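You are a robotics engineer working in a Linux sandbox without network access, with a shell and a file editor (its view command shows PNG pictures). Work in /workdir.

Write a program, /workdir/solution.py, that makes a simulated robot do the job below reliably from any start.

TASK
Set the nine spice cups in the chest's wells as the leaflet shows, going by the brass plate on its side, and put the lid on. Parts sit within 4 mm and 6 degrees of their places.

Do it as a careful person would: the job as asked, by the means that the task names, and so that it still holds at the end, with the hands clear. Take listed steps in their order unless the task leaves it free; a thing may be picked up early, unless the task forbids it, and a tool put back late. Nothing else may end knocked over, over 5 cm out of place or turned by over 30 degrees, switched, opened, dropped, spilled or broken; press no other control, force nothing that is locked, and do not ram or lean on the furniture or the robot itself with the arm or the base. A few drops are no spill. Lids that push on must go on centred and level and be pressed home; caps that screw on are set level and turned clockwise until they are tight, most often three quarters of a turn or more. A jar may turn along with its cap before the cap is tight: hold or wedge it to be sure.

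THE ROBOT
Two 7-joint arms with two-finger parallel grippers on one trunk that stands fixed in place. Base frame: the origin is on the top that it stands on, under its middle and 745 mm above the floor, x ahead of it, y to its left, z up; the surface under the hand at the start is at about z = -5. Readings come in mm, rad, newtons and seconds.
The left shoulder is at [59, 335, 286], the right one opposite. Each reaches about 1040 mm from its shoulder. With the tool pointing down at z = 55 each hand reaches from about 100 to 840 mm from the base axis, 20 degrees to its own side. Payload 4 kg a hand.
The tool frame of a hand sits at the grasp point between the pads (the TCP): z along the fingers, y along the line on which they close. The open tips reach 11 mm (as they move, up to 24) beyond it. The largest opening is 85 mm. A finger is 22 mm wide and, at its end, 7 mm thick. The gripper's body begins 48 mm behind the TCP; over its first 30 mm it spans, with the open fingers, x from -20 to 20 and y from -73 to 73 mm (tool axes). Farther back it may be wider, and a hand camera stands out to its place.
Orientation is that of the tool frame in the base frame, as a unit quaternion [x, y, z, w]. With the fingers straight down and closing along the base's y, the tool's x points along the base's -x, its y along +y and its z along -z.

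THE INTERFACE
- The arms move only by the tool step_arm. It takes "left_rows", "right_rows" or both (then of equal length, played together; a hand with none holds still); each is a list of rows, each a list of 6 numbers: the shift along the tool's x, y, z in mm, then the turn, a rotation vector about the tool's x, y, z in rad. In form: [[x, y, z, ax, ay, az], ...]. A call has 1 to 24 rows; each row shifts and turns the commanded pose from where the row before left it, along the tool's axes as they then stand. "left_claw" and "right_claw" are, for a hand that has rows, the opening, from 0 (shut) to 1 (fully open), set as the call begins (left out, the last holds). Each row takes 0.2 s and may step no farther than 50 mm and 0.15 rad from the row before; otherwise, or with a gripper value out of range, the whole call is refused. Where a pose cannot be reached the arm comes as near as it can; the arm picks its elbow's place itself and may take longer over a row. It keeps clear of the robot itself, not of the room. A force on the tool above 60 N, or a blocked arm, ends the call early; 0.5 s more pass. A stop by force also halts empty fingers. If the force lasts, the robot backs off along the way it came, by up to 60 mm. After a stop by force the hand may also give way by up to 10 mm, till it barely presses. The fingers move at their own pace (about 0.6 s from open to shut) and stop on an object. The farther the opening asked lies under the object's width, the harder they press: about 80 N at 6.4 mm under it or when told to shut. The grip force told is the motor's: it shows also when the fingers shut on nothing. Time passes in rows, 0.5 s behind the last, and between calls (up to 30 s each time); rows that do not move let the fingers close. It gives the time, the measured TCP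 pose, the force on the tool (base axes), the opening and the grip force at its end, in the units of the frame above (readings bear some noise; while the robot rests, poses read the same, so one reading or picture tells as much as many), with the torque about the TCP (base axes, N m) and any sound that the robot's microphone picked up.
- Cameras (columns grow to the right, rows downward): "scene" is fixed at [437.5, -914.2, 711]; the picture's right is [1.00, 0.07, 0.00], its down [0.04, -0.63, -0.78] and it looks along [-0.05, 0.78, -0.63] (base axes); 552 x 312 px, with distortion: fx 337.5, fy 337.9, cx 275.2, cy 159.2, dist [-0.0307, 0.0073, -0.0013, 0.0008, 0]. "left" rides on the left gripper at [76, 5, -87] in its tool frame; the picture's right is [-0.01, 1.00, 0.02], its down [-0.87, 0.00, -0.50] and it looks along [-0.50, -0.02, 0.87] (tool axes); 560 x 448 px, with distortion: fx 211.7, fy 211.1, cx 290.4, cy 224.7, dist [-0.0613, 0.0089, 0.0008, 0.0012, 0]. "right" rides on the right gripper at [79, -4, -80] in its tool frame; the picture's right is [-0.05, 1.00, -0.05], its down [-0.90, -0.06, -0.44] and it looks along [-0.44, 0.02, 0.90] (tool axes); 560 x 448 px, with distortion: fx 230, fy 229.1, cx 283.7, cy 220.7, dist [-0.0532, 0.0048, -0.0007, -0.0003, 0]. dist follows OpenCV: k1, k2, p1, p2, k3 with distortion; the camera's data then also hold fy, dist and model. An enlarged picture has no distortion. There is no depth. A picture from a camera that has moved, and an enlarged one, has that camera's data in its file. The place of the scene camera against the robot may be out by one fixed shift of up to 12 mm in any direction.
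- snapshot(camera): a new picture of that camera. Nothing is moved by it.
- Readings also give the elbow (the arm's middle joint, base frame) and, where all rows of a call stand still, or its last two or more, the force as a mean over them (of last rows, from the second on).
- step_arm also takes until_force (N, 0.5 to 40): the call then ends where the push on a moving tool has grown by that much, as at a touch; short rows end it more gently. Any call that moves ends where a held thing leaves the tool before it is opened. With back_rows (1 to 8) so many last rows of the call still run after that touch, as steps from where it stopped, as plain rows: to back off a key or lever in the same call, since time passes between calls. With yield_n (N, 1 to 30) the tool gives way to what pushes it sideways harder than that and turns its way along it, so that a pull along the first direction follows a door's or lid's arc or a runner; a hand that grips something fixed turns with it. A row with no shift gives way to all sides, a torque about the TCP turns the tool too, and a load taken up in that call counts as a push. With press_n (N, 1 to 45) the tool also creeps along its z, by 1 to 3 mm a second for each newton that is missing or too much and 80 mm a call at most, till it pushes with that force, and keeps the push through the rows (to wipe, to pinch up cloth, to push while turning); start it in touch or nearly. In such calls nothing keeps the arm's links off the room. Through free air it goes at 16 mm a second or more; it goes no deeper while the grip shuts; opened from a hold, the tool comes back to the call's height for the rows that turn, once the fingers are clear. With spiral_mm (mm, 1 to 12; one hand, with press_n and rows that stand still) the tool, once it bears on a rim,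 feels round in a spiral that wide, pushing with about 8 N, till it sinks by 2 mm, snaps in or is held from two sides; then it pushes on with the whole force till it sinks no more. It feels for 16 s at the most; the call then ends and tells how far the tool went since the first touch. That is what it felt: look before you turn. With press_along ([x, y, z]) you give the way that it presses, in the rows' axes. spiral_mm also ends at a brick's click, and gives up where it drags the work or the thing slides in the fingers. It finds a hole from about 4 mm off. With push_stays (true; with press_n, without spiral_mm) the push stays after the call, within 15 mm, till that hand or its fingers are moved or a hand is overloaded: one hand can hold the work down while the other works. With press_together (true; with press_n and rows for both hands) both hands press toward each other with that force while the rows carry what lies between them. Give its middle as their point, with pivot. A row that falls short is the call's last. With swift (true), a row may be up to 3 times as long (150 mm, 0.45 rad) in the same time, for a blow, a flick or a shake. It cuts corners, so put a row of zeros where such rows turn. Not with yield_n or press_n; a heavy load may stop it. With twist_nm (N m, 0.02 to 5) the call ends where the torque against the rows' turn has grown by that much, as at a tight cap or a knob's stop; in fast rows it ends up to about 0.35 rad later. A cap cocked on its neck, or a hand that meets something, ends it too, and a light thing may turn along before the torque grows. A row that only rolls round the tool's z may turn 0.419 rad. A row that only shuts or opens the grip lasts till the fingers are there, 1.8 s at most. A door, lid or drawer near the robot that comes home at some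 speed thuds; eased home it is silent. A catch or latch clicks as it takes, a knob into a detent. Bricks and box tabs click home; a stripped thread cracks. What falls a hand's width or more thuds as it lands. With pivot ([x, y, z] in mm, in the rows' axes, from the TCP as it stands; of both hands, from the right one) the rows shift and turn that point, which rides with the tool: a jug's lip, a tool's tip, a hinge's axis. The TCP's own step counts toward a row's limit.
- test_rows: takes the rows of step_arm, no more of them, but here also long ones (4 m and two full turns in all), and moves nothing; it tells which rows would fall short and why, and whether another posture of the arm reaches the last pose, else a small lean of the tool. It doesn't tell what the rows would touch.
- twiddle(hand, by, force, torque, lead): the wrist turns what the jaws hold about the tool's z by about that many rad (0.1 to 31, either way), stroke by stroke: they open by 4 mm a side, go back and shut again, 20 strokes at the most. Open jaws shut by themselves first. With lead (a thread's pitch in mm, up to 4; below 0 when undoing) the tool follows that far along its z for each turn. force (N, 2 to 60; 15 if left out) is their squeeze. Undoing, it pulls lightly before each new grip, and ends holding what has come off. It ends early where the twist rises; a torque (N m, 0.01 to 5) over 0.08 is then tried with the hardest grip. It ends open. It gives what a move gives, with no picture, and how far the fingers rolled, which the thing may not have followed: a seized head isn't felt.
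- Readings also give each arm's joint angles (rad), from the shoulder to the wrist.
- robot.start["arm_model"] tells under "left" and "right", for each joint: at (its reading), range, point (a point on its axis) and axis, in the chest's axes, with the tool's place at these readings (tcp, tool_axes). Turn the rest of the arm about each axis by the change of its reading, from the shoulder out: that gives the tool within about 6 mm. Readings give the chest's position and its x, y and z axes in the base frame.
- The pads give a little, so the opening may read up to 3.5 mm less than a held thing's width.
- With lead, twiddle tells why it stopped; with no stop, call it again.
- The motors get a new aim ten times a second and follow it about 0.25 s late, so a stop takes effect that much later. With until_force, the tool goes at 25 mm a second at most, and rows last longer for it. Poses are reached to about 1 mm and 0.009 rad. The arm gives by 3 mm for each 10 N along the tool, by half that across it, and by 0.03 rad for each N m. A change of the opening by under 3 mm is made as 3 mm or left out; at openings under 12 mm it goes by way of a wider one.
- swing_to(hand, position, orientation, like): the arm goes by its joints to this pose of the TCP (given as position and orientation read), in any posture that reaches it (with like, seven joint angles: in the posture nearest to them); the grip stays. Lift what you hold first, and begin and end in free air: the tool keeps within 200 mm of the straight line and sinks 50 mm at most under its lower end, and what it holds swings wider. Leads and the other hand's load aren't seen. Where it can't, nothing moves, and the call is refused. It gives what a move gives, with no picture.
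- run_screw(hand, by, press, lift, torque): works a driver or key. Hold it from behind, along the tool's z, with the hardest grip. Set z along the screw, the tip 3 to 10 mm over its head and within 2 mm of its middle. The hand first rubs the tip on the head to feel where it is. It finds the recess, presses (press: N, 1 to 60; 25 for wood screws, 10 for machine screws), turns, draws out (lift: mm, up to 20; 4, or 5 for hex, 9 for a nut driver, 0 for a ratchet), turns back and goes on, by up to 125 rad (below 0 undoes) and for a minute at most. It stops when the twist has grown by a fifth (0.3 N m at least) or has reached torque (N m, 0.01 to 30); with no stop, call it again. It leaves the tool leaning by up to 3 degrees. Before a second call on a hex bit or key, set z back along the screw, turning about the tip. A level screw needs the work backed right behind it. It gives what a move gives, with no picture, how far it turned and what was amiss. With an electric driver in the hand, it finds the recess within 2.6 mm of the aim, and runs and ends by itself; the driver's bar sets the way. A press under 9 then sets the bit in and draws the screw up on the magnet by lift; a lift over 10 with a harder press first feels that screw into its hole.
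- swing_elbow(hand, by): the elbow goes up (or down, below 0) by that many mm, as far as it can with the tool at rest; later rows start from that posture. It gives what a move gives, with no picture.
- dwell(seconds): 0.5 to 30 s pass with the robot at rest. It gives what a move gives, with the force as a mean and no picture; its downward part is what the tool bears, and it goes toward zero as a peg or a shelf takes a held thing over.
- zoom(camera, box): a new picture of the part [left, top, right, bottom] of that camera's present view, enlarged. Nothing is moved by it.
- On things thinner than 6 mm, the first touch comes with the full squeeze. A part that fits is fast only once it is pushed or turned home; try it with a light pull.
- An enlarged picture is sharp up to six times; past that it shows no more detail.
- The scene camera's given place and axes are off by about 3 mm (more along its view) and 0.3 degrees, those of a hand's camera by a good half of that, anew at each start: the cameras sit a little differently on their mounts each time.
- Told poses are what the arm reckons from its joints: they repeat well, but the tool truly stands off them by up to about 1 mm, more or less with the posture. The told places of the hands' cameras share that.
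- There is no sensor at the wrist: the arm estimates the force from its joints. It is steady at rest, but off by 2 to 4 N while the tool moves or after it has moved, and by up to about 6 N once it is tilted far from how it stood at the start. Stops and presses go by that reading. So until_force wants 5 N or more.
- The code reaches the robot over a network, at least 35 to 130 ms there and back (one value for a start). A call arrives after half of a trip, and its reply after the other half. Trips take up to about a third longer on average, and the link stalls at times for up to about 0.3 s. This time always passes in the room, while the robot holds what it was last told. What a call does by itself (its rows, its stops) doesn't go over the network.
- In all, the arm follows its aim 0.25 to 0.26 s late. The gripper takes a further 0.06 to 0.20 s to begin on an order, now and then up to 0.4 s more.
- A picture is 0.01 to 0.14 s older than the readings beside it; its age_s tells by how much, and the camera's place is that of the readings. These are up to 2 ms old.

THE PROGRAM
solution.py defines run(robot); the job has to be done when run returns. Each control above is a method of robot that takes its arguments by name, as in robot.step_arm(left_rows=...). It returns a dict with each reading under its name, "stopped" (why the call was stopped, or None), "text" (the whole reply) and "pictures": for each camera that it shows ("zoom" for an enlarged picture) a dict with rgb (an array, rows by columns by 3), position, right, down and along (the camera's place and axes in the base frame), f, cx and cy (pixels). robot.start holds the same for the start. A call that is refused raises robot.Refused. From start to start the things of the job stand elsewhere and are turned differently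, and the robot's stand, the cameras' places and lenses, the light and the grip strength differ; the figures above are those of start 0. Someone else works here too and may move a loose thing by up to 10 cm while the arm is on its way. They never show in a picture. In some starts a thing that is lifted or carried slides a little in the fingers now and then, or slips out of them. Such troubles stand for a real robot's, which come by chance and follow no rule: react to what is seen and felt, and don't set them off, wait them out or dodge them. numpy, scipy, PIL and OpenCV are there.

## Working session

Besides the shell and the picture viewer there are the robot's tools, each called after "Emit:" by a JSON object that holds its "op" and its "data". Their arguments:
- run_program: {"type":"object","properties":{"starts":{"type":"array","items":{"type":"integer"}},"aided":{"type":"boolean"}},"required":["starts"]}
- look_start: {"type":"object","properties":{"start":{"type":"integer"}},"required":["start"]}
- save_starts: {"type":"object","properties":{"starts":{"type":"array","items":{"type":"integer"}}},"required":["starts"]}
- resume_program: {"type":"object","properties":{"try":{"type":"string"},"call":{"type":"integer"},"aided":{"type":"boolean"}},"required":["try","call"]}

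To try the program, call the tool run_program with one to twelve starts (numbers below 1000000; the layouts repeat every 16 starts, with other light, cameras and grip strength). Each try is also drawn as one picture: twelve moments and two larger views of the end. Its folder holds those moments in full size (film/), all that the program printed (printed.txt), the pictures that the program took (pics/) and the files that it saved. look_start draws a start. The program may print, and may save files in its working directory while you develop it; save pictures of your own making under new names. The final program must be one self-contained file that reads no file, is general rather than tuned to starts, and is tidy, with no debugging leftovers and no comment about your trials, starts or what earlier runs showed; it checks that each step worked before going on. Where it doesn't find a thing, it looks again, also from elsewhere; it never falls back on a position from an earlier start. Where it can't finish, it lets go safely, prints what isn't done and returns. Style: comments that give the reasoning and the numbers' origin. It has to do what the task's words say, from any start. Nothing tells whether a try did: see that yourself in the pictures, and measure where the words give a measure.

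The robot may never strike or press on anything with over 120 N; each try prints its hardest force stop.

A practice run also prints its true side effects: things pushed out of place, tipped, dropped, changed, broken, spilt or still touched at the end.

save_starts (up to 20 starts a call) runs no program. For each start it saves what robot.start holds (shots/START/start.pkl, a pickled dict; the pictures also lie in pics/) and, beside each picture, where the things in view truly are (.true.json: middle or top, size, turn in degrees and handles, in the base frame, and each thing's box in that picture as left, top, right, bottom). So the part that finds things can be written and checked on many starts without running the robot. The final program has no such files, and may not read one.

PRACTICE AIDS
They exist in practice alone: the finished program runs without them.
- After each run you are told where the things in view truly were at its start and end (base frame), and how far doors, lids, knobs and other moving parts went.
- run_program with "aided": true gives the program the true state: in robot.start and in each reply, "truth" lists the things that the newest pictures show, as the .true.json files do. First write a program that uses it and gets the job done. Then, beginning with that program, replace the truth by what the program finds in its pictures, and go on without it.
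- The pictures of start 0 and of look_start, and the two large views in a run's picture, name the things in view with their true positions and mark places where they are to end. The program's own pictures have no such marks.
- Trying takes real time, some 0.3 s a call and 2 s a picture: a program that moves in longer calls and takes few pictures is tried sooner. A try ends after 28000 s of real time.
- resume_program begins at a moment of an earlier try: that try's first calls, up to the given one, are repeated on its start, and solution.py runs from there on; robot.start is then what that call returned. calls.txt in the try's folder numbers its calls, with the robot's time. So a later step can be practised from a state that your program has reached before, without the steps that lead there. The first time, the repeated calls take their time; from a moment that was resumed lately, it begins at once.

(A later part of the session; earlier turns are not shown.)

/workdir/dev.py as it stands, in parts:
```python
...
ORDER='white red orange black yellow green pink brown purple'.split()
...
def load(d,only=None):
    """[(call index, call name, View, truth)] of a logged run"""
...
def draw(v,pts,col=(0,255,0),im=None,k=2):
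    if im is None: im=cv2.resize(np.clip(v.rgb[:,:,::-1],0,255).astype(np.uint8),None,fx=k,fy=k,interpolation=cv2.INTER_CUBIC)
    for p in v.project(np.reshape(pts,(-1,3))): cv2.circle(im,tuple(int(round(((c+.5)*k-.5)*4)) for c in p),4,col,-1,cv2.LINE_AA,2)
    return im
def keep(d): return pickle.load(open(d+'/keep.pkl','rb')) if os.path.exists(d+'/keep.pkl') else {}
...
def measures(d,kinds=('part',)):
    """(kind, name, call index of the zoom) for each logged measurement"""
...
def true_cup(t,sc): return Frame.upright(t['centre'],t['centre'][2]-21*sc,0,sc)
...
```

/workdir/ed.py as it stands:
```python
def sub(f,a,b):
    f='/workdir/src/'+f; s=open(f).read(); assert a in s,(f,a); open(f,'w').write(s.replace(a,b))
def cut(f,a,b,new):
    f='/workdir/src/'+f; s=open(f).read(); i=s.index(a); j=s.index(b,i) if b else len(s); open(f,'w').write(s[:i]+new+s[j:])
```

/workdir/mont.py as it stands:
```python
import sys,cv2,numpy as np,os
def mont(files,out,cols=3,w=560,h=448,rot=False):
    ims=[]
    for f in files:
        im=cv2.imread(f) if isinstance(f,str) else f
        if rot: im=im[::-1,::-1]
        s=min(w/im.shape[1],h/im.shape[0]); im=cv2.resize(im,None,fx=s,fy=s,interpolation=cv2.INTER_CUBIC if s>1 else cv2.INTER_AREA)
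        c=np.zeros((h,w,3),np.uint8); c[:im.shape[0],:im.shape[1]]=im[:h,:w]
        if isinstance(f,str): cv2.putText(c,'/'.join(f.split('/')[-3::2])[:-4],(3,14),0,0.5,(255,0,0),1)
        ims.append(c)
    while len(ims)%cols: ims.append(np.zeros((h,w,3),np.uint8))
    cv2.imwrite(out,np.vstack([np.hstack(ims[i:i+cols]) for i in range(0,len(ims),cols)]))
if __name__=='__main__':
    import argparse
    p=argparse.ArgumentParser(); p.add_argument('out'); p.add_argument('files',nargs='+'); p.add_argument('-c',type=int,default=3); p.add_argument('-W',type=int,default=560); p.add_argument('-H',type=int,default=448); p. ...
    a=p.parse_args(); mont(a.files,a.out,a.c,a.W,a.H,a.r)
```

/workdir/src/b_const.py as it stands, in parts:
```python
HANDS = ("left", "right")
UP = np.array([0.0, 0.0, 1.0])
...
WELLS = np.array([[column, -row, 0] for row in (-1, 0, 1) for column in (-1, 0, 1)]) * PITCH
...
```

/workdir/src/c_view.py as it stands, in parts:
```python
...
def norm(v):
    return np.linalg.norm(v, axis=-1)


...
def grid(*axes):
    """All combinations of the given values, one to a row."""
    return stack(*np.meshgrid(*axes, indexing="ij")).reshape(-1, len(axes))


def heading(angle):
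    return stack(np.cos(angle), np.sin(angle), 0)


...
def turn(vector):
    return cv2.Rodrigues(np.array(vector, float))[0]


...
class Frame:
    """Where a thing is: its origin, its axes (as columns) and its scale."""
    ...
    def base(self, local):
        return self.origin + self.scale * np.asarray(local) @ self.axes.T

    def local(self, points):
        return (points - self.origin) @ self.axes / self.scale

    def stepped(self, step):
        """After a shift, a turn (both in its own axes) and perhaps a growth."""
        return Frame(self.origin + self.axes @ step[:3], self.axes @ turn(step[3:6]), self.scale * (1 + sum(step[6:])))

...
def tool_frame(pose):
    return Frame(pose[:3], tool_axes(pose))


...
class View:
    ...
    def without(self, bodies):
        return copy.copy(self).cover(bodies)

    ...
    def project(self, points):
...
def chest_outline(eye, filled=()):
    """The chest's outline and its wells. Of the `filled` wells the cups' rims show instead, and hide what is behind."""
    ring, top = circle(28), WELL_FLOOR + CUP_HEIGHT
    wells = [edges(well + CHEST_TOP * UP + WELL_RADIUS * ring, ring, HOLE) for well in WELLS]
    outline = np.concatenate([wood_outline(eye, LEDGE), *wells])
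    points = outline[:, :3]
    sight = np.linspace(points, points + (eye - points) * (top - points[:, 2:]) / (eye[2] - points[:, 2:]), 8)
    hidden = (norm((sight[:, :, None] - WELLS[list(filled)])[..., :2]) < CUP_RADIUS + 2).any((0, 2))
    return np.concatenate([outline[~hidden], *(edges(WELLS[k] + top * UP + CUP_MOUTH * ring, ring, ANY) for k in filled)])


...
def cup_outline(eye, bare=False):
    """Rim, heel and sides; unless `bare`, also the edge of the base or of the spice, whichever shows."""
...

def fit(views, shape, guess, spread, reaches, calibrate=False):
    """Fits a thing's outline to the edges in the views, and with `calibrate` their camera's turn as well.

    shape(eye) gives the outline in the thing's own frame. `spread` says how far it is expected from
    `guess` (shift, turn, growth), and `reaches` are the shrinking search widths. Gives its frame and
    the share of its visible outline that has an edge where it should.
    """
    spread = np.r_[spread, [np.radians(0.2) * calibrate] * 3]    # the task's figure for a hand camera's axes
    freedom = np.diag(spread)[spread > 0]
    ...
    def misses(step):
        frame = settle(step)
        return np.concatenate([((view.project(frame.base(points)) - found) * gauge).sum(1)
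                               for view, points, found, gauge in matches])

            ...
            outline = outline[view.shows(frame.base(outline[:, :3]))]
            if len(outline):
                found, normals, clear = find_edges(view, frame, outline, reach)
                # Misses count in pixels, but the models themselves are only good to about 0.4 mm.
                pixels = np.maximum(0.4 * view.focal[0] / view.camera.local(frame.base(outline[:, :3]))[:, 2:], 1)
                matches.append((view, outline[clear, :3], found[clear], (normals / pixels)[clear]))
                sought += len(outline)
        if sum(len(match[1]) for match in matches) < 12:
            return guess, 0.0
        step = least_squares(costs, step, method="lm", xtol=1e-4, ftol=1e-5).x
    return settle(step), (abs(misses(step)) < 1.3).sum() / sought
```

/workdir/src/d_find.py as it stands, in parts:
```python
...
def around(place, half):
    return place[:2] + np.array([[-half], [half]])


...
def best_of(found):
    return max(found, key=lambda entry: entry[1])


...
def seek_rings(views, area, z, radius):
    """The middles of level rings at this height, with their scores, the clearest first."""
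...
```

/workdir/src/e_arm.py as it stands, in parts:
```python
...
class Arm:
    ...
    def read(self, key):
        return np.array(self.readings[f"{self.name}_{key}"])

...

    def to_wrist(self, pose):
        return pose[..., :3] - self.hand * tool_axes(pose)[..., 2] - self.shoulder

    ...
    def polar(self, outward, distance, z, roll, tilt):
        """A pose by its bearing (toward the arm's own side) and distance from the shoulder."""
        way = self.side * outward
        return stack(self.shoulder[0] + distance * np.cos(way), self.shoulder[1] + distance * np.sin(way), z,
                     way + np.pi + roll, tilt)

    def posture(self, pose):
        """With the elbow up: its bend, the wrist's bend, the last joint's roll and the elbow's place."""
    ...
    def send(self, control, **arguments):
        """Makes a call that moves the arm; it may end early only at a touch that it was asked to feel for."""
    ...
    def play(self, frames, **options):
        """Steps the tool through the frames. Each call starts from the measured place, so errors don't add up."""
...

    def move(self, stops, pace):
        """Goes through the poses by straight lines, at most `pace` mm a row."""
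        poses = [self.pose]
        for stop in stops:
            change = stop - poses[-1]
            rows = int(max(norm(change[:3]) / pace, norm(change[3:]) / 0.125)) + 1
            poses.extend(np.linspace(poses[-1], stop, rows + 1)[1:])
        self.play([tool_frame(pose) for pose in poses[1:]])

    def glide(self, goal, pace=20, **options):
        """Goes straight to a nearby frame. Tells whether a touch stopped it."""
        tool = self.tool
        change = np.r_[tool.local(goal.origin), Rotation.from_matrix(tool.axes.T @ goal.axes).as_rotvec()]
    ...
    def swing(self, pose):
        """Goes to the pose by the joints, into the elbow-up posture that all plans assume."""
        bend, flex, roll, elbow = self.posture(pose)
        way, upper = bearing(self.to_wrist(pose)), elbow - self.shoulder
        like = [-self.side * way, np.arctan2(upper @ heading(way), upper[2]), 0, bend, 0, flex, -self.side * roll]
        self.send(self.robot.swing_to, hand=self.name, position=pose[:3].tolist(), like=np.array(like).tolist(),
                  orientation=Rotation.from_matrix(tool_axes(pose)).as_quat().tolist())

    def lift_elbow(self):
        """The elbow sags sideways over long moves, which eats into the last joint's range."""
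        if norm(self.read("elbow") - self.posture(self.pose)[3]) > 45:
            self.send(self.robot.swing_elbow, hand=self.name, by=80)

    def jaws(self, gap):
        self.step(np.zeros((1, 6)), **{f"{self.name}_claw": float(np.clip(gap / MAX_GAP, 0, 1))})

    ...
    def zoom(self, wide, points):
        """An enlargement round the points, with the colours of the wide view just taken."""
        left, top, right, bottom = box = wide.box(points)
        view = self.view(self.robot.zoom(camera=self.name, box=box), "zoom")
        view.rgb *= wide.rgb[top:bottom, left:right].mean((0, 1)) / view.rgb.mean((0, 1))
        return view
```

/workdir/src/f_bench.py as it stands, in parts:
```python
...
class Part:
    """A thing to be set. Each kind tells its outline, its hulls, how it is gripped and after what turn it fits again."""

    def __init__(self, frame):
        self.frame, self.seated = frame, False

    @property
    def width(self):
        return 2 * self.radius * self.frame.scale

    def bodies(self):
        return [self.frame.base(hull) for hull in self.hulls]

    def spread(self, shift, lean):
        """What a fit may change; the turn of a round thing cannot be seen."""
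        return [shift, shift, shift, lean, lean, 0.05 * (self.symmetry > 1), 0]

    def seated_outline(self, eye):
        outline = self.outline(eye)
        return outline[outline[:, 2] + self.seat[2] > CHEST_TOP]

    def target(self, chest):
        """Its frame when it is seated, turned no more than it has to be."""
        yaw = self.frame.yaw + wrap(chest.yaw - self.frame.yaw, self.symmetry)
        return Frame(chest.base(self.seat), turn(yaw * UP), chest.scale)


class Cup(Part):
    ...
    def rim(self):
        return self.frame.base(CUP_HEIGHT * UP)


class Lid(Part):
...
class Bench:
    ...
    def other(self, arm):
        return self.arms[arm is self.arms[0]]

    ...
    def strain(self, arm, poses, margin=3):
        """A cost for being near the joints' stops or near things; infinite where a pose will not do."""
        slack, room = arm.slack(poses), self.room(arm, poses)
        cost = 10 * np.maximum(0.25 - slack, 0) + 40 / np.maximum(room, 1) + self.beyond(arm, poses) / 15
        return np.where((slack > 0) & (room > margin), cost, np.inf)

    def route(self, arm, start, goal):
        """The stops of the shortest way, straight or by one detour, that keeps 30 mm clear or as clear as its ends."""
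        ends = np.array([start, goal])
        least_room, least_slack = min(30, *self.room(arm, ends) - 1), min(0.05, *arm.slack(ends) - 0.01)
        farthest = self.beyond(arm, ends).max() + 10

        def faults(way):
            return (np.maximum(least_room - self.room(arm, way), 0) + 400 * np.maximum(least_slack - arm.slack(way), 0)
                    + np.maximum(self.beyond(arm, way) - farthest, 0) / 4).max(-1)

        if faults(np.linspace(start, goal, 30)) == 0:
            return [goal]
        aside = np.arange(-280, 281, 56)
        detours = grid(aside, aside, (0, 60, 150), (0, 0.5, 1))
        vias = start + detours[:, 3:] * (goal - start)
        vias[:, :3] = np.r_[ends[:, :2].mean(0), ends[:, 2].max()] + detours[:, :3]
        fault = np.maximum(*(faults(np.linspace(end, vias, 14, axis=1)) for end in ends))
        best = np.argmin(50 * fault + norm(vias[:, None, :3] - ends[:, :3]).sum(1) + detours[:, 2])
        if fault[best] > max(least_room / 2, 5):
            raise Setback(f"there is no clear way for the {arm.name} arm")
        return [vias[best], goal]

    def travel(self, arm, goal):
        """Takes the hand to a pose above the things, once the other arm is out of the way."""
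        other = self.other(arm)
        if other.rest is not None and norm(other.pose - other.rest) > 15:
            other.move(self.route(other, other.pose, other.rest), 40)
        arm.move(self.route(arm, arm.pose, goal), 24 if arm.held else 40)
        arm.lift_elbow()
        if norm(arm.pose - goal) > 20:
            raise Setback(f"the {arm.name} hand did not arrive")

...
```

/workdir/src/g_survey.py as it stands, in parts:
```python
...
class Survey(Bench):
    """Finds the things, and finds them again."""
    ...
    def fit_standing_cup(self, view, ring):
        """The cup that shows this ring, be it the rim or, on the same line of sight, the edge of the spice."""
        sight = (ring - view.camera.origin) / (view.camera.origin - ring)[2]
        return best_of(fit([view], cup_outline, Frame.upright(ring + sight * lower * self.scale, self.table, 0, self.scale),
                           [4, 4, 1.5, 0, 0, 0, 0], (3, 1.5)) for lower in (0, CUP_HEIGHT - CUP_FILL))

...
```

View /workdir/runs/012_start22/film.png

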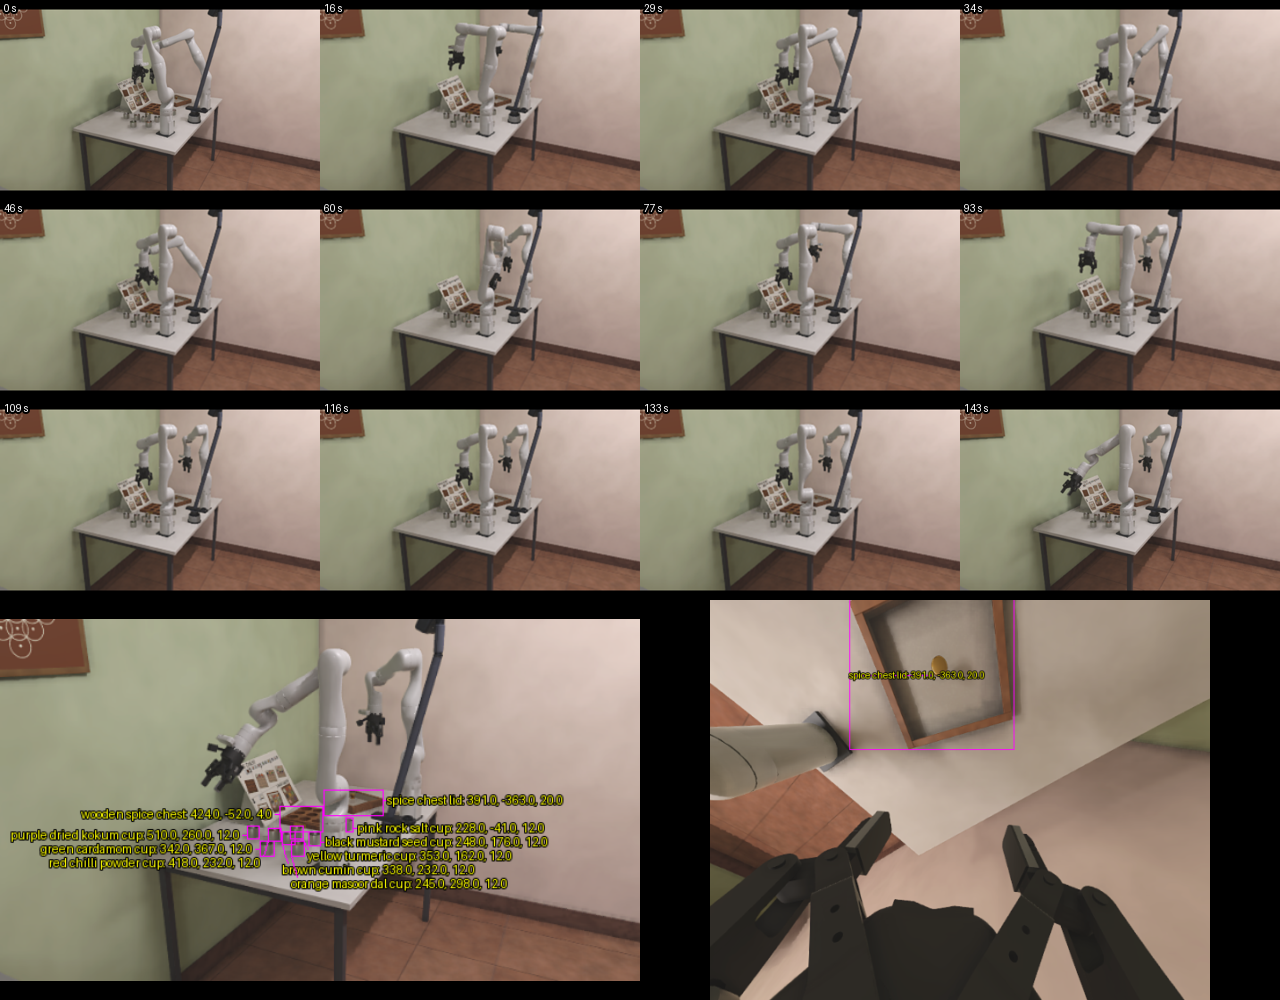

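```bash
cd /workdir && grep -E '^(2[4-6][0-9]|270) ' runs/012_start24/log.txt | grep right | grep -v -E 'snapshot|zoom' | sed -E 's/F=[^ ]* //' | cut -c1-420 | tail -14; cat > tmp/t.py <<'EOF'
from dev import *
log=pickle.load(open('runs/012_start24/log.pkl','rb'))
for h in HANDS:
    m=log[0][2]['arm_model'][h]; print(h,m['range'],m['at'])
print(log[270][2]['text'])
ims=[]
for i,n,v,T in load('runs/012_start22'):
    if n=='zoom' and i<45:
        f=true_cup(T['black'],T['chest']['size'][0]/216)
        c=v.project(f.origin)
        if abs(c-v.size/2).max()<80 and v.focal[0]>800:
            print(i,v.grain)
            fr,sh=fit([v],cup_outline,f,[4,4,1.5,0,0,0,0],(3,1.5)); print(sh,fr.origin-f.origin)
            ims.append(draw(v,fr.base(cup_outline(fr.local(v.camera.origin))[:,:3])))
d='runs/012_start21'
txt=open(d+'/log.txt').read()
for m in re.finditer(r'\n(\d+) zoom[^\n]*\n(?:[^\n]*\n){0,3}?# chest \[(\[.*?\]) yaw (\S+) .* (0\.4\d*)\n',txt):
    k=int(m[1]); print(k,m[4])
    for i,n,v,T in load(d,(k-1,k))[-2:]:
        f=Frame(eval(m[2]),turn(np.radians(float(m[3]))*UP),keep(d)['scale'])
        filled=[j for j,nm in enumerate(ORDER) if norm(np.array(T[nm]['centre'])-f.base(WELLS[j]+27*UP))<6]
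        if len(ims)<5: ims.append(draw(v,f.base(chest_outline(f.local(v.camera.origin),filled)[:,:3])))
mont.mont(ims,'tmp/a.png',3,660,528)
EOF
python3 - < tmp/t.py
```

```text
251 step_arm {right_rows: 2} t=313.2 p=[424.2,-62.8,72.9] g=65.7/0.1 q=[-2.3,-0.7,-2.8,1.8,-0.3,0.7,0.4]
252 step_arm {right_rows: 2, until_force: 7.0} t=315.3 p=[423.1,-62.7,37.1] g=65.7/0.0 q=[-2.3,-0.7,-2.7,1.8,-0.5,0.7,0.5]
253 step_arm {right_rows: 1, right_claw: 0.53} t=316.5 p=[422.8,-62.7,36.9] g=49.8/17.9 q=[-2.3,-0.7,-2.7,1.8,-0.5,0.7,0.5]
254 step_arm {right_rows: 4} t=317.9 p=[422.3,-62.7,103.2] g=49.8/18.0 q=[-2.2,-0.6,-2.6,1.8,-0.4,0.8,0.4]
255 step_arm {right_rows: 12} t=320.9 p=[359.3,-321.7,101.4] g=49.8/18.5 q=[-2.7,-0.4,-2.5,2.3,-0.4,0.6,1.3]
256 swing_elbow {hand: right, by: 80} t=322.1 p=[359.3,-322.2,101.5] g=49.8/17.9 q=[-2.8,-0.4,-2.6,2.3,-0.4,0.6,1.2] !! right hand out of reach, approached as far as the arm can: row 1
259 step_arm {right_rows: 1} t=323.4 p=[358.5,-321.5,101.0] g=49.8/18.4 q=[-2.8,-0.4,-2.6,2.3,-0.4,0.6,1.2]
260 step_arm {right_rows: 2, until_force: 7.0} t=325.1 p=[359.4,-321.8,73.0] g=49.8/17.9 q=[-2.7,-0.5,-2.6,2.3,-0.6,0.5,1.4]
263 step_arm {right_rows: 1} t=326.3 p=[358.1,-321.0,68.2] g=49.8/18.2 q=[-2.7,-0.5,-2.5,2.3,-0.6,0.5,1.4]
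264 step_arm {right_rows: 10, until_force: 7.0} t=328.9 p=[359.0,-320.9,42.9] g=49.8/18.0 q=[-2.7,-0.6,-2.5,2.3,-0.9,0.5,1.7]
265 step_arm {right_rows: 1, right_claw: 0.68} t=330.6 p=[358.9,-320.9,42.9] g=58.1/0.1 q=[-2.7,-0.6,-2.5,2.3,-0.9,0.5,1.7]
266 step_arm {right_rows: 1} t=331.4 p=[358.5,-321.5,52.0] g=58.1/0.1 q=[-2.7,-0.6,-2.4,2.3,-0.8,0.5,1.6]
269 step_arm {right_rows: 3} t=332.9 p=[359.0,-321.7,102.6] g=58.1/0.0 q=[-2.5,-0.5,-2.2,2.3,-0.6,0.7,1.4]
270 step_arm {right_rows: 9} t=335.6 p=[272.4,-549.9,200.8] g=58.1/0.0 q=[-3.1,-0.6,-1.5,2.1,-0.7,1.3,2.6] !! right hand out of reach, approached as far as the arm can: row 8 (row 8: joint 1 at its end (1 is at the shoulder); short by 39.0 mm and 0.035 rad)
left [[-3.05433, 3.05433], [-2.19911, 2.19911], [-3.05433, 3.05433], [0.03491, 2.53073], [-3.05433, 3.05433], [-2.04204, 2.04204], [-3.05433, 3.05433]] [0.33196, 0.76463, -0.63268, 0.93427, 0.42132, 1.55073, 2.31483]
right [[-3.05433, 3.05433], [-2.19911, 2.19911], [-3.05433, 3.05433], [0.03491, 2.53073], [-3.05433, 3.05433], [-2.04204, 2.04204], [-3.05433, 3.05433]] [0.70058, 0.38554, 1.31947, 1.55806, -0.37402, 1.49034, -2.50874]
clock: 335.6
left_position: [312.7, 184.4, 300.4]
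left_orientation: [-0.531, 0.848, -0.001, -0.001]
left_wrist_force: [-0.5, 0.5, -0.3]
left_moment: [-0.35, -0.09, 0.05]
left_finger_gap: 58.5
left_finger_force: 0.0
left_joint angles: [0.44, -0.016, -0.075, 1.899, -0.003, 1.258, 1.508]
left_elbow: [55.8, 337.8, 707.0]
right_position: [272.4, -549.9, 200.8]
right_orientation: [0.923, 0.378, 0.068, -0.028]
right_wrist_force: [1.7, -0.4, -1.4]
right_moment: [0.1, 0.21, 0.0]
right_finger_gap: 58.1
right_finger_force: 0.0
right_joint angles: [-3.06, -0.609, -1.538, 2.063, -0.744, 1.318, 2.613]
right_elbow: [304.1, -298.0, 627.0]
right hand out of reach, approached as far as the arm can: row 8 (row 8: joint 1 at its end (1 is at the shoulder); short by 39.0 mm and 0.035 rad)
right joints allow a turn about the tool's z of: [5.76, -0.524]
chest position: [0.1, 0.0, 285.9]
chest axes: [[1.0, 0.0, 0.0], [0.0, 1.0, 0.0], [0.0, 0.0, 1.0]]
39 1.167375
0.5222222222222223 [-0.9   2.78 -1.4 ]
210 0.447
233 0.425
256 0.468
```

View /workdir/tmp/a.png

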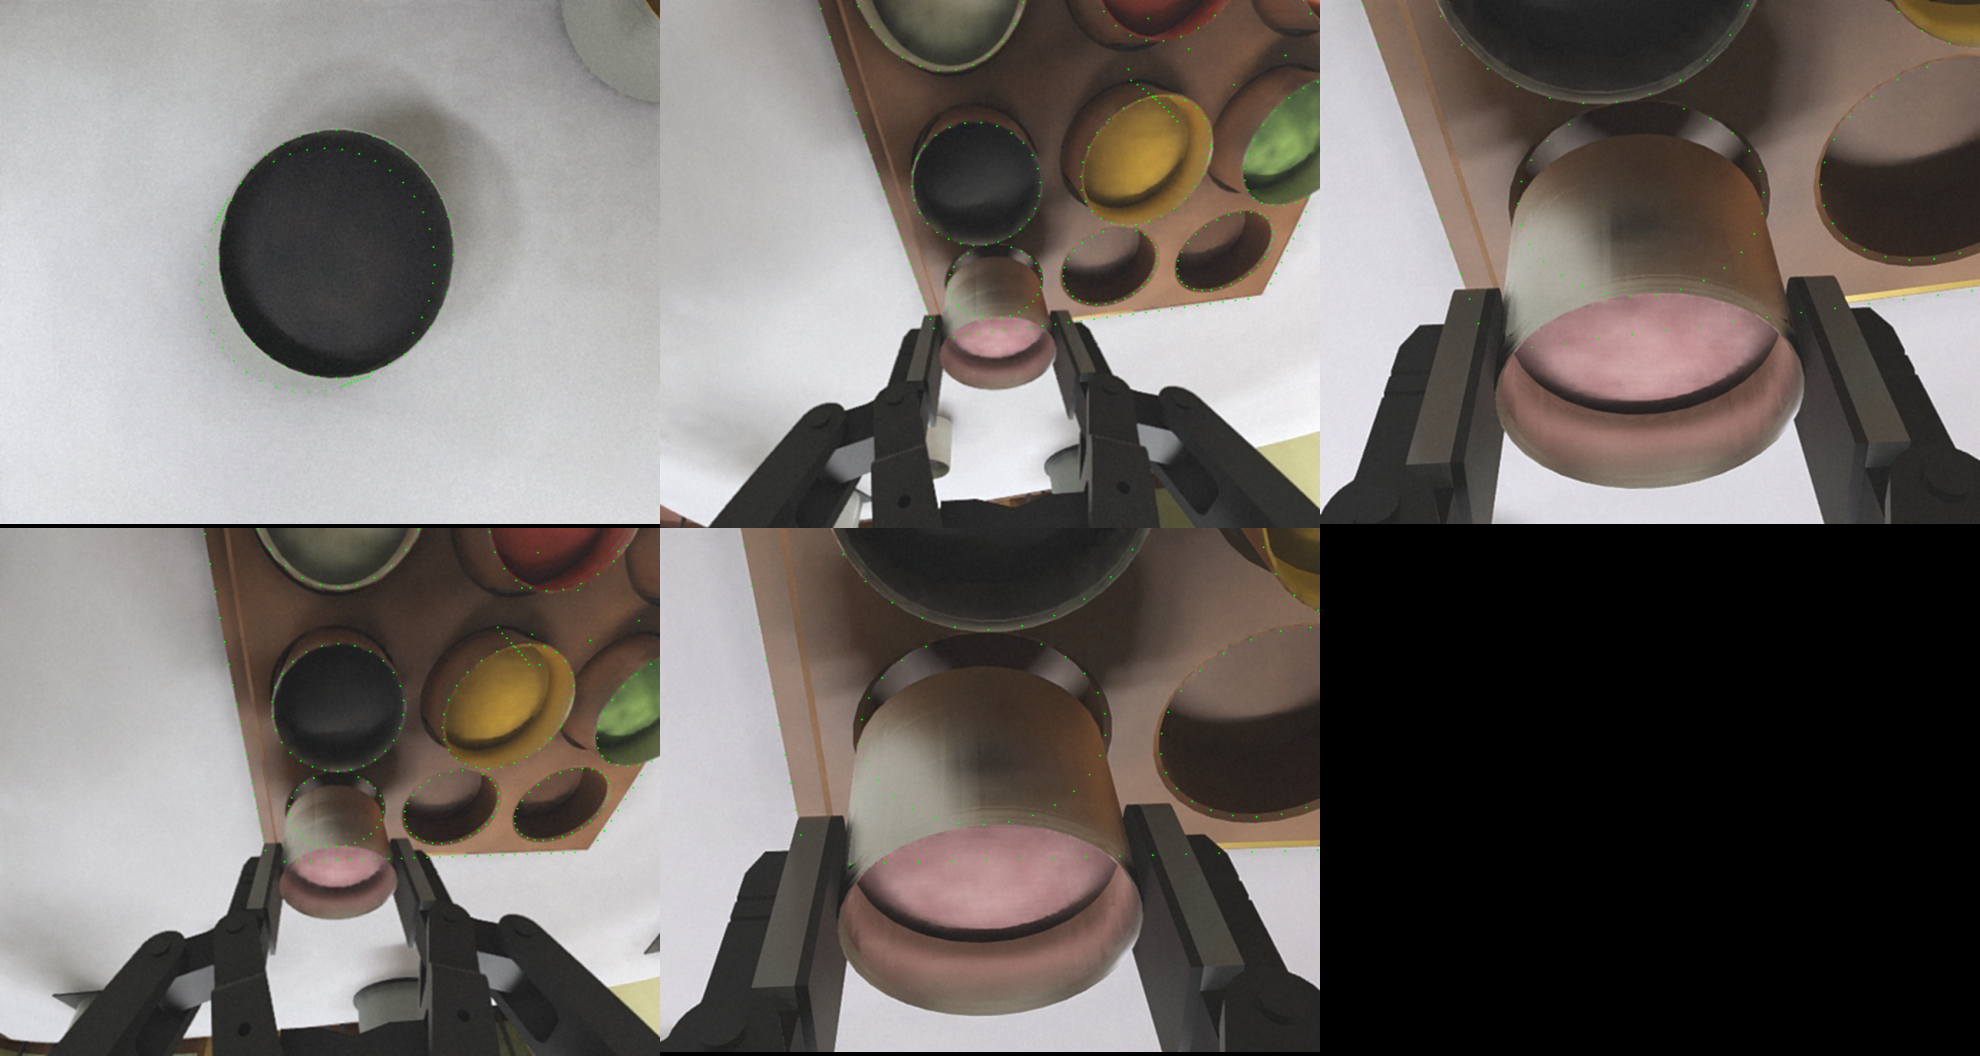

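```bash
cd /workdir && cat > tmp/t.py <<'EOF'
from dev import *
for d in sorted(glob.glob('runs/01[0-2]_*')+glob.glob('runs/00[89]_*')):
    try: log=pickle.load(open(d+'/log.pkl','rb'))
    except: continue
    s=d
    for h in HANDS:
        Q=np.array([r[h+'_joint angles'] for n,kw,r in log[5:] if isinstance(r,dict) and 'clock' in r])
        s+=f"  {h} q1 {Q[:,0].min():.1f} {Q[:,0].max():.1f} q2min {Q[:,1].min():.2f} q3 {abs(Q[:,2]).max():.1f} q5 {abs(Q[:,4]).max():.1f} q6 {Q[:,5].min():.1f} q7 {abs(Q[:,6]).max():.2f}"
    print(s, sum(n=='swing_elbow' for n,kw,r in log))
log=pickle.load(open('runs/012_start24/log.pkl','rb')); last=None
for i,(n,kw,r) in enumerate(log):
    if isinstance(r,dict) and 'clock' in r:
        q=np.array(r['right_joint angles'])
        if last is None or abs(q-last)[:3].max()>0.3: print(i,n,q,r['right_position'],r['right_elbow']); last=q
EOF
python3 - < tmp/t.py
```

```text
runs/008_start10  left q1 -0.1 0.8 q2min -0.19 q3 0.5 q5 0.4 q6 1.3 q7 1.69  right q1 -0.4 0.1 q2min -0.19 q3 0.3 q5 0.0 q6 1.3 q7 2.20 1
runs/008_start11  left q1 0.1 0.4 q2min -0.19 q3 0.3 q5 0.3 q6 0.8 q7 1.89  right q1 0.0 1.1 q2min -0.19 q3 0.8 q5 0.7 q6 1.3 q7 2.21 1
runs/009_start10  left q1 -0.6 1.5 q2min -0.56 q3 1.2 q5 0.8 q6 0.3 q7 2.19  right q1 -0.6 0.8 q2min -0.19 q3 0.6 q5 0.8 q6 0.6 q7 2.21 9
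runs/009_start11  left q1 -0.7 0.4 q2min -0.20 q3 0.7 q5 0.8 q6 0.6 q7 2.24  right q1 0.0 1.4 q2min -0.41 q3 1.1 q5 0.8 q6 0.1 q7 2.19 7
runs/009_start12  left q1 0.0 1.0 q2min -0.19 q3 1.2 q5 1.0 q6 0.2 q7 2.23  right q1 -0.6 0.8 q2min -0.19 q3 0.7 q5 0.8 q6 0.6 q7 2.20 2
runs/009_start13  left q1 -0.3 1.1 q2min -0.38 q3 0.9 q5 0.6 q6 0.4 q7 2.20  right q1 -0.2 1.2 q2min -0.19 q3 0.8 q5 0.7 q6 0.4 q7 2.20 8
runs/010_start10  left q1 -0.2 0.8 q2min -0.42 q3 0.8 q5 0.5 q6 0.4 q7 2.27  right q1 -0.5 0.7 q2min -0.18 q3 0.8 q5 0.6 q6 0.6 q7 2.20 10
runs/010_start11  left q1 -0.7 0.9 q2min -0.20 q3 0.8 q5 0.7 q6 0.2 q7 2.24  right q1 0.0 1.3 q2min -0.19 q3 0.7 q5 0.7 q6 0.4 q7 1.65 5
runs/010_start12  left q1 -0.1 1.2 q2min -0.19 q3 0.7 q5 0.6 q6 0.2 q7 2.30  right q1 -0.7 1.3 q2min -0.19 q3 1.0 q5 0.8 q6 0.6 q7 2.20 10
runs/010_start13  left q1 -0.1 1.2 q2min -0.33 q3 0.6 q5 0.4 q6 0.3 q7 2.20  right q1 -0.5 1.5 q2min -0.90 q3 1.0 q5 0.7 q6 0.1 q7 2.30 11
runs/011_start14  left q1 -0.2 1.5 q2min -0.30 q3 0.8 q5 1.1 q6 0.2 q7 2.53  right q1 -1.0 1.4 q2min -0.19 q3 0.7 q5 0.7 q6 0.6 q7 2.11 9
runs/011_start15  left q1 0.0 1.4 q2min -0.20 q3 0.9 q5 0.9 q6 0.2 q7 2.41  right q1 -1.6 1.2 q2min -0.47 q3 1.5 q5 1.2 q6 0.6 q7 2.40 13
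runs/011_start16  left q1 -0.3 1.3 q2min -0.29 q3 1.0 q5 0.7 q6 0.2 q7 2.34  right q1 -2.6 0.5 q2min -0.80 q3 3.0 q5 0.9 q6 0.6 q7 2.49 17Traceback (most recent call last):
  File "<stdin>", line 8, in <module>
IndexError: too many indices for array: array is 1-dimensional, but 2 were indexed
```

```bash
cd /workdir && ls runs | tr '\n' ' '; cat > tmp/t.py <<'EOF'
from dev import *
for d in ('runs/012_start24','runs/011_start16'):
  log=pickle.load(open(d+'/log.pkl','rb')); last=None; print(d)
  for i,(n,kw,r) in enumerate(log):
    if isinstance(r,dict) and 'clock' in r:
        q=np.array(r['right_joint angles'])
        if last is None or abs(q-last)[:3].max()>0.3 or (n=='swing_elbow' and kw['hand']=='right'): print(i,n,q,r['right_position'],r['right_elbow'],'reach' in r['text']); last=q
        if abs(q[2])>2.5: break
EOF
python3 - < tmp/t.py
```

```text
002_start0 003_start17 003_start20 003_start27 003_start39 004_start1 004_start4 005_start0 005_start2 005_start3 005_start5 005_start6 005_start7 005_start8 005_start9 006_start9 007_start6 007_start9 008_start10 008_start11 009_start10 009_start11 009_start12 009_start13 010_start10 010_start11 010_start12 010_start13 011_start14 011_start15 011_start16 011_start18 012_start18 012_start19 012_start21 012_start22 012_start23 012_start24 runs/012_start24
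0 start [ 0.7   0.39  1.32  1.56 -0.37  1.49 -2.51] [448.1, -411.7, 336.0] [191.8, -231.8, 673.2] False
4 swing_to [ 0.29  0.03  0.13  1.44 -0.    1.68 -2.19] [380.2, -275.0, 429.6] [73.1, -332.2, 706.0] False
12 step_arm [ 0.56 -0.49  1.49  1.81  0.49  1.4   0.92] [120.2, -664.3, 299.1] [-98.0, -443.0, 659.1] False
13 swing_elbow [ 0.77 -0.14  2.1   1.81  0.12  1.26  1.4 ] [120.6, -664.3, 298.8] [32.0, -378.1, 703.0] True
14 step_arm [ 0.76 -0.1  -0.05  2.19  0.28  1.07  1.42] [270.4, -217.8, 247.8] [31.9, -363.1, 704.0] False
17 step_arm [-0.06  0.33  0.7   2.26 -0.63  1.11  2.77] [304.3, -355.5, 161.4] [198.0, -345.0, 683.0] False
18 swing_elbow [-0.3   0.29  0.39  2.25 -0.57  1.04  2.67] [304.3, -355.6, 161.5] [175.9, -372.0, 688.0] True
21 step_arm [ 0.22  0.07 -0.25  2.21  0.13  0.89 -1.89] [304.2, -237.5, 193.1] [88.9, -329.1, 706.0] False
25 step_arm [-0.28  0.16  0.17  1.97 -0.48  0.84 -1.89] [468.6, -403.9, 248.0] [124.9, -354.0, 701.0] False
28 step_arm [-1.27  0.09  0.15  1.79 -0.02  1.25  1.52] [119.4, -664.7, 297.8] [67.0, -369.0, 705.1] False
91 step_arm [ 0.35  0.79 -0.63  1.53  0.52  0.99 -0.48] [448.5, 10.1, 105.5] [341.2, -233.8, 583.9] False
92 swing_elbow [ 0.67  0.69 -0.07  1.55  0.06  0.9  -0.11] [447.6, 10.1, 105.2] [274.0, -167.1, 609.0] True
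100 step_arm [ 0.47  0.39  0.06  2.18 -0.04  0.56 -0.29] [361.3, -192.8, 101.4] [204.0, -262.0, 675.1] False
115 step_arm [-0.46  0.14  1.07  1.8  -0.12  1.28  1.67] [119.8, -665.8, 300.0] [112.0, -366.1, 702.0] False
222 step_arm [-1.3  -0.79 -2.38  1.6  -0.75  1.13 -0.69] [72.0, 156.4, 102.9] [-37.0, -43.8, 579.9] False
223 swing_elbow [-1.68 -0.67 -3.03  1.62 -0.29  0.93 -1.06] [71.8, 156.6, 103.4] [71.0, -68.0, 615.1] True
runs/011_start16
0 start [-0.33  0.51 -0.89  1.53  0.4   1.3   2.54] [493.3, -226.2, 263.4] [247.1, -402.9, 656.0] False
4 swing_to [ 0.08  0.03 -0.09  1.43  0.    1.68  2.2 ] [380.4, -275.2, 430.4] [72.8, -334.0, 706.0] False
12 step_arm [-0.24  0.09  0.52  1.8  -0.05  1.26  1.57] [320.9, -547.4, 299.9] [98.1, -345.0, 704.9] False
13 step_arm [ 0.52  0.04 -0.31  2.05  0.3   1.08  1.37] [307.1, -173.9, 249.8] [77.1, -326.9, 706.0] False
16 step_arm [-0.26  0.3   0.2   2.24 -0.63  0.96  2.49] [337.0, -304.7, 158.7] [178.9, -367.1, 688.1] False
19 step_arm [ 0.38  0.16 -0.1   2.07  0.04  0.9  -1.47] [342.3, -190.6, 197.5] [125.0, -309.9, 700.9] False
23 step_arm [ 0.08  0.57  0.08  1.33 -0.44  1.07 -1.92] [644.2, -207.4, 251.2] [289.0, -317.9, 639.1] False
26 step_arm [-1.01  0.1  -0.34  1.78  0.04  1.25  1.46] [319.5, -547.6, 298.8] [78.0, -369.0, 704.0] False
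115 step_arm [-1.14 -0.74 -2.05  1.97 -0.9   1.11 -0.46] [94.6, 51.5, 104.6] [-74.1, -76.0, 593.0] False
116 swing_elbow [-1.53 -0.52 -2.69  1.98 -0.53  0.82 -0.81] [94.3, 51.4, 104.5] [34.1, -118.1, 648.9] True
```

```bash
cd /workdir && cat > tmp/t.py <<'EOF'
from ed import *
sub('f_bench.py','''        arm.move(self.route(arm, arm.pose, goal), 24 if arm.held else 40)
        arm.lift_elbow()
        if norm''','''        arm.move(self.route(arm, goal))
        if arm.twisted and not arm.held:
            # Where the upper arm stands upright, it can be turned back without the hand moving.
            pivots = arm.polar(*grid(np.radians(np.arange(-80, 81, 10)), [290], [300], (-1.5, 0, 1.5), [0]).T)
            pivot = pivots[np.argmin(self.strain(arm, pivots, 20) + norm(pivots - goal) / 100)]
            arm.move(self.route(arm, pivot))
            arm.swing(pivot)
            arm.move(self.route(arm, goal))
        if norm''')
sub('f_bench.py','other.move(self.route(other, other.pose, other.rest), 40)','other.move(self.route(other, other.rest))')
sub('f_bench.py','''    def route(self, arm, start, goal):''','''    def route(self, arm, goal):''')
sub('f_bench.py','''        ends = np.array([start, goal])
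''','''        start = arm.pose
        ends = np.array([start, goal])
''')
sub('e_arm.py','''    def move(self, stops, pace):
        """Goes through the poses by straight lines, at most `pace` mm a row."""
        poses = [self.pose]
''','''    def move(self, stops):
        """Goes through the poses by straight lines: at 200 mm a second, or 120 with a load."""
        poses, pace = [self.pose], 24 if self.held else 40
''')
sub('e_arm.py','''        self.play([tool_frame(pose) for pose in poses[1:]])
''','''        self.play([tool_frame(pose) for pose in poses[1:]])
        # The elbow sags sideways over long moves, which eats into the last joint's range.
        if norm(self.read("elbow") - self.posture(self.pose)[3]) > 45:
            self.send(self.robot.swing_elbow, hand=self.name, by=80)
''')
cut('e_arm.py','    def lift_elbow','    def jaws','')
sub('e_arm.py','''    def to_wrist(self''','''    @property
    def twisted(self):
        """A sweep close round the shoulder can leave the upper arm half a turn out, and so near its stops."""
        return abs(self.read("joint angles")[2]) > np.pi / 2

    def to_wrist(self''')
sub('c_view.py','''/ (eye[2] - points[:, 2:]), 8)''','''/ (eye[2] - points[:, 2:]), 16)''')
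EOF
python3 - < tmp/t.py; cat > tmp/t.py <<'EOF'
from dev import *
# chest share: true vs displaced guesses
import c_patch
EOF
cat > tmp/t.py <<'EOF'
from dev import *
import dev
rng=np.random.default_rng(0)
src=open('src/c_view.py').read()
src=src[src.index('def fit('):].replace('(abs(misses(step)) < 1.3).sum() / sought','np.array([(abs(misses(step)) < t).sum() / sought for t in (1.3,2,3)])').replace('return guess, 0.0','return guess, np.zeros(3)')
exec(src)
for d in ('runs/012_start21','runs/012_start19','runs/012_start18'):
    txt=open(d+'/log.txt').read(); L={x[0]:x for x in load(d)}; sc=keep(d)['scale']; A=[];B=[]
    for kind,name,k in measures(d,('part',)):
        T=L[k][3]; m=re.search(r'\n%d zoom.*?# part \[(\[.*?\]) yaw (\S+) .*?# chest \[(\[.*?\]) yaw (\S+) '%k,txt,re.S)
        f=Frame(eval(m[3]),turn(np.radians(float(m[4]))*UP),sc); p=Frame(eval(m[1]),turn(np.radians(float(m[2]))*UP),sc)
        part=Lid(p) if name=='lid' else Cup(p,None)
        views=[L[j][2].without(part.bodies()) for j in (k-1,k)]
        filled=list(range(9 if name=='lid' else ORDER.index(name)))
        sh=lambda eye: chest_outline(eye,filled)
        A.append(fit(views,sh,f,[4,4,0,0,0,.03,0],(6,3,1.5))[1])
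        for _ in range(3):
            B.append(fit(views,sh,f.stepped(np.r_[rng.uniform(15,100)*heading(rng.uniform(0,7)),0,0,rng.normal(0,.15)]),[4,4,0,0,0,.03,0],(6,3,1.5))[1])
    print(d); print(np.sort(A,0)[:5].T); print(np.sort(B,0)[-5:].T)
EOF
python3 - < tmp/t.py
```

```text
runs/012_start21
[[0.43 0.46 0.48 0.58 0.61]
 [0.7  0.7  0.72 0.74 0.74]
 [0.83 0.84 0.85 0.86 0.86]]
[[0.2  0.21 0.25 0.36 0.49]
 [0.28 0.28 0.31 0.45 0.56]
 [0.32 0.33 0.37 0.47 0.57]]
runs/012_start19
[[0.49 0.56 0.62 0.63 0.68]
 [0.72 0.73 0.82 0.84 0.84]
 [0.86 0.87 0.87 0.88 0.89]]
[[0.21 0.22 0.22 0.24 0.25]
 [0.26 0.27 0.28 0.28 0.3 ]
 [0.3  0.3  0.31 0.31 0.32]]
runs/012_start18
[[0.57 0.59 0.6  0.6  0.66]
 [0.78 0.78 0.78 0.79 0.8 ]
 [0.85 0.87 0.87 0.87 0.89]]
[[0.23 0.24 0.26 0.35 0.44]
 [0.29 0.3  0.3  0.42 0.51]
 [0.3  0.31 0.31 0.46 0.52]]
```

```bash
cd /workdir && cat > tmp/t.py <<'EOF'
from ed import *
sub('c_view.py','(abs(misses(step)) < 1.3).sum() / sought','np.clip(1.5 - abs(misses(step)) / 2, 0, 1).sum() / sought    # in full up to 1 pixel off, not from 3 on')
from dev import *
rng=np.random.default_rng(0)
A=[];B=[];C=[];D=[]
for d in sorted(glob.glob('runs/01[0-2]_*')):
    if not os.path.exists(d+'/log.pkl'): continue
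    txt=open(d+'/log.txt').read(); L={x[0]:x for x in load(d)}
    for m in re.finditer(r'\n(\d+) zoom[^\n]*\n(?: +>[^\n]*\n)*# inspect (\[.*?\]) ',txt):
        _,_,v,T=L[int(m[1])]; rim=np.array(eval(m[2]))
        J=Survey.__new__(Survey); J.scale=T['chest']['size'][0]/216; J.table=rim[2]-42*J.scale
        rings=[r for r in seek_rings([v],around(rim,70),rim[2],24.6*J.scale)[0] if norm(r-rim)<20]
        f,s=best_of(J.fit_standing_cup(v,r) for r in (rim,*rings))
        e,n=min((norm(f.origin[:2]-T[n]['centre'][:2]),n) for n in ORDER if n in T)
        (A if e<5 else B).append((round(s,2),d[5:],int(m[1]),n,round(e)))
    for kind,name,k in measures(d,('hover',)):
        if name=='lid': continue
        _,_,v,T=L[k]; sc=T['chest']['size'][0]/216; f=true_cup(T[name],sc)
        C.append((round(fit([v],cup_outline,f,[4,4,4,0,0,0,0],(6,3,1.5))[1],2),d[5:],k))
        g=f.stepped(np.r_[rng.uniform(10,30)*heading(rng.uniform(0,7)),0,0,0]); h,s=fit([v],cup_outline,g,[4,4,4,0,0,0,0],(6,3,1.5))
        if norm(h.origin-f.origin)>4 and norm(h.origin-g.origin)<8: D.append((round(s,2),round(norm(h.origin-f.origin))))
print(len(A),sorted(A)[:8]);print(sorted(B)[-8:]);print(sorted(C)[:8]);print(sorted(D)[-8:])
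EOF
python3 - < tmp/t.py 2>&1 | sed 's/np.float64//g'
```

```text
132 [((0.63), '012_start22', 39, 'black', 3), ((0.72), '010_start12', 37, 'black', 1), ((0.73), '011_start15', 40, 'black', 1), ((0.75), '010_start10', 44, 'black', 1), ((0.75), '010_start11', 38, 'black', 1), ((0.76), '012_start19', 37, 'black', 1), ((0.77), '012_start18', 39, 'black', 0), ((0.77), '012_start24', 31, 'black', 1)]
[((0.16), '011_start15', 36, 'brown', 43), ((0.18), '012_start21', 43, 'purple', 47), ((0.19), '010_start12', 581, 'green', 73), ((0.27), '010_start10', 209, 'orange', 304), ((0.37), '012_start22', 64, 'purple', 189), ((0.38), '010_start10', 210, 'yellow', 160), ((0.38), '012_start22', 75, 'white', 40), ((0.39), '010_start10', 208, 'red', 159)]
[(0.0, '010_start10', 200), (0.0, '012_start19', 216), ((0.74), '010_start12', 412), ((0.75), '012_start19', 124), ((0.78), '010_start10', 156), ((0.78), '010_start11', 134), ((0.78), '012_start18', 132), ((0.79), '010_start13', 133)]
[((0.38), 7), ((0.38), 17), ((0.4), 18), ((0.43), 8), ((0.43), 29), ((0.46), 13), ((0.49), 25), ((0.54), 14)]
```

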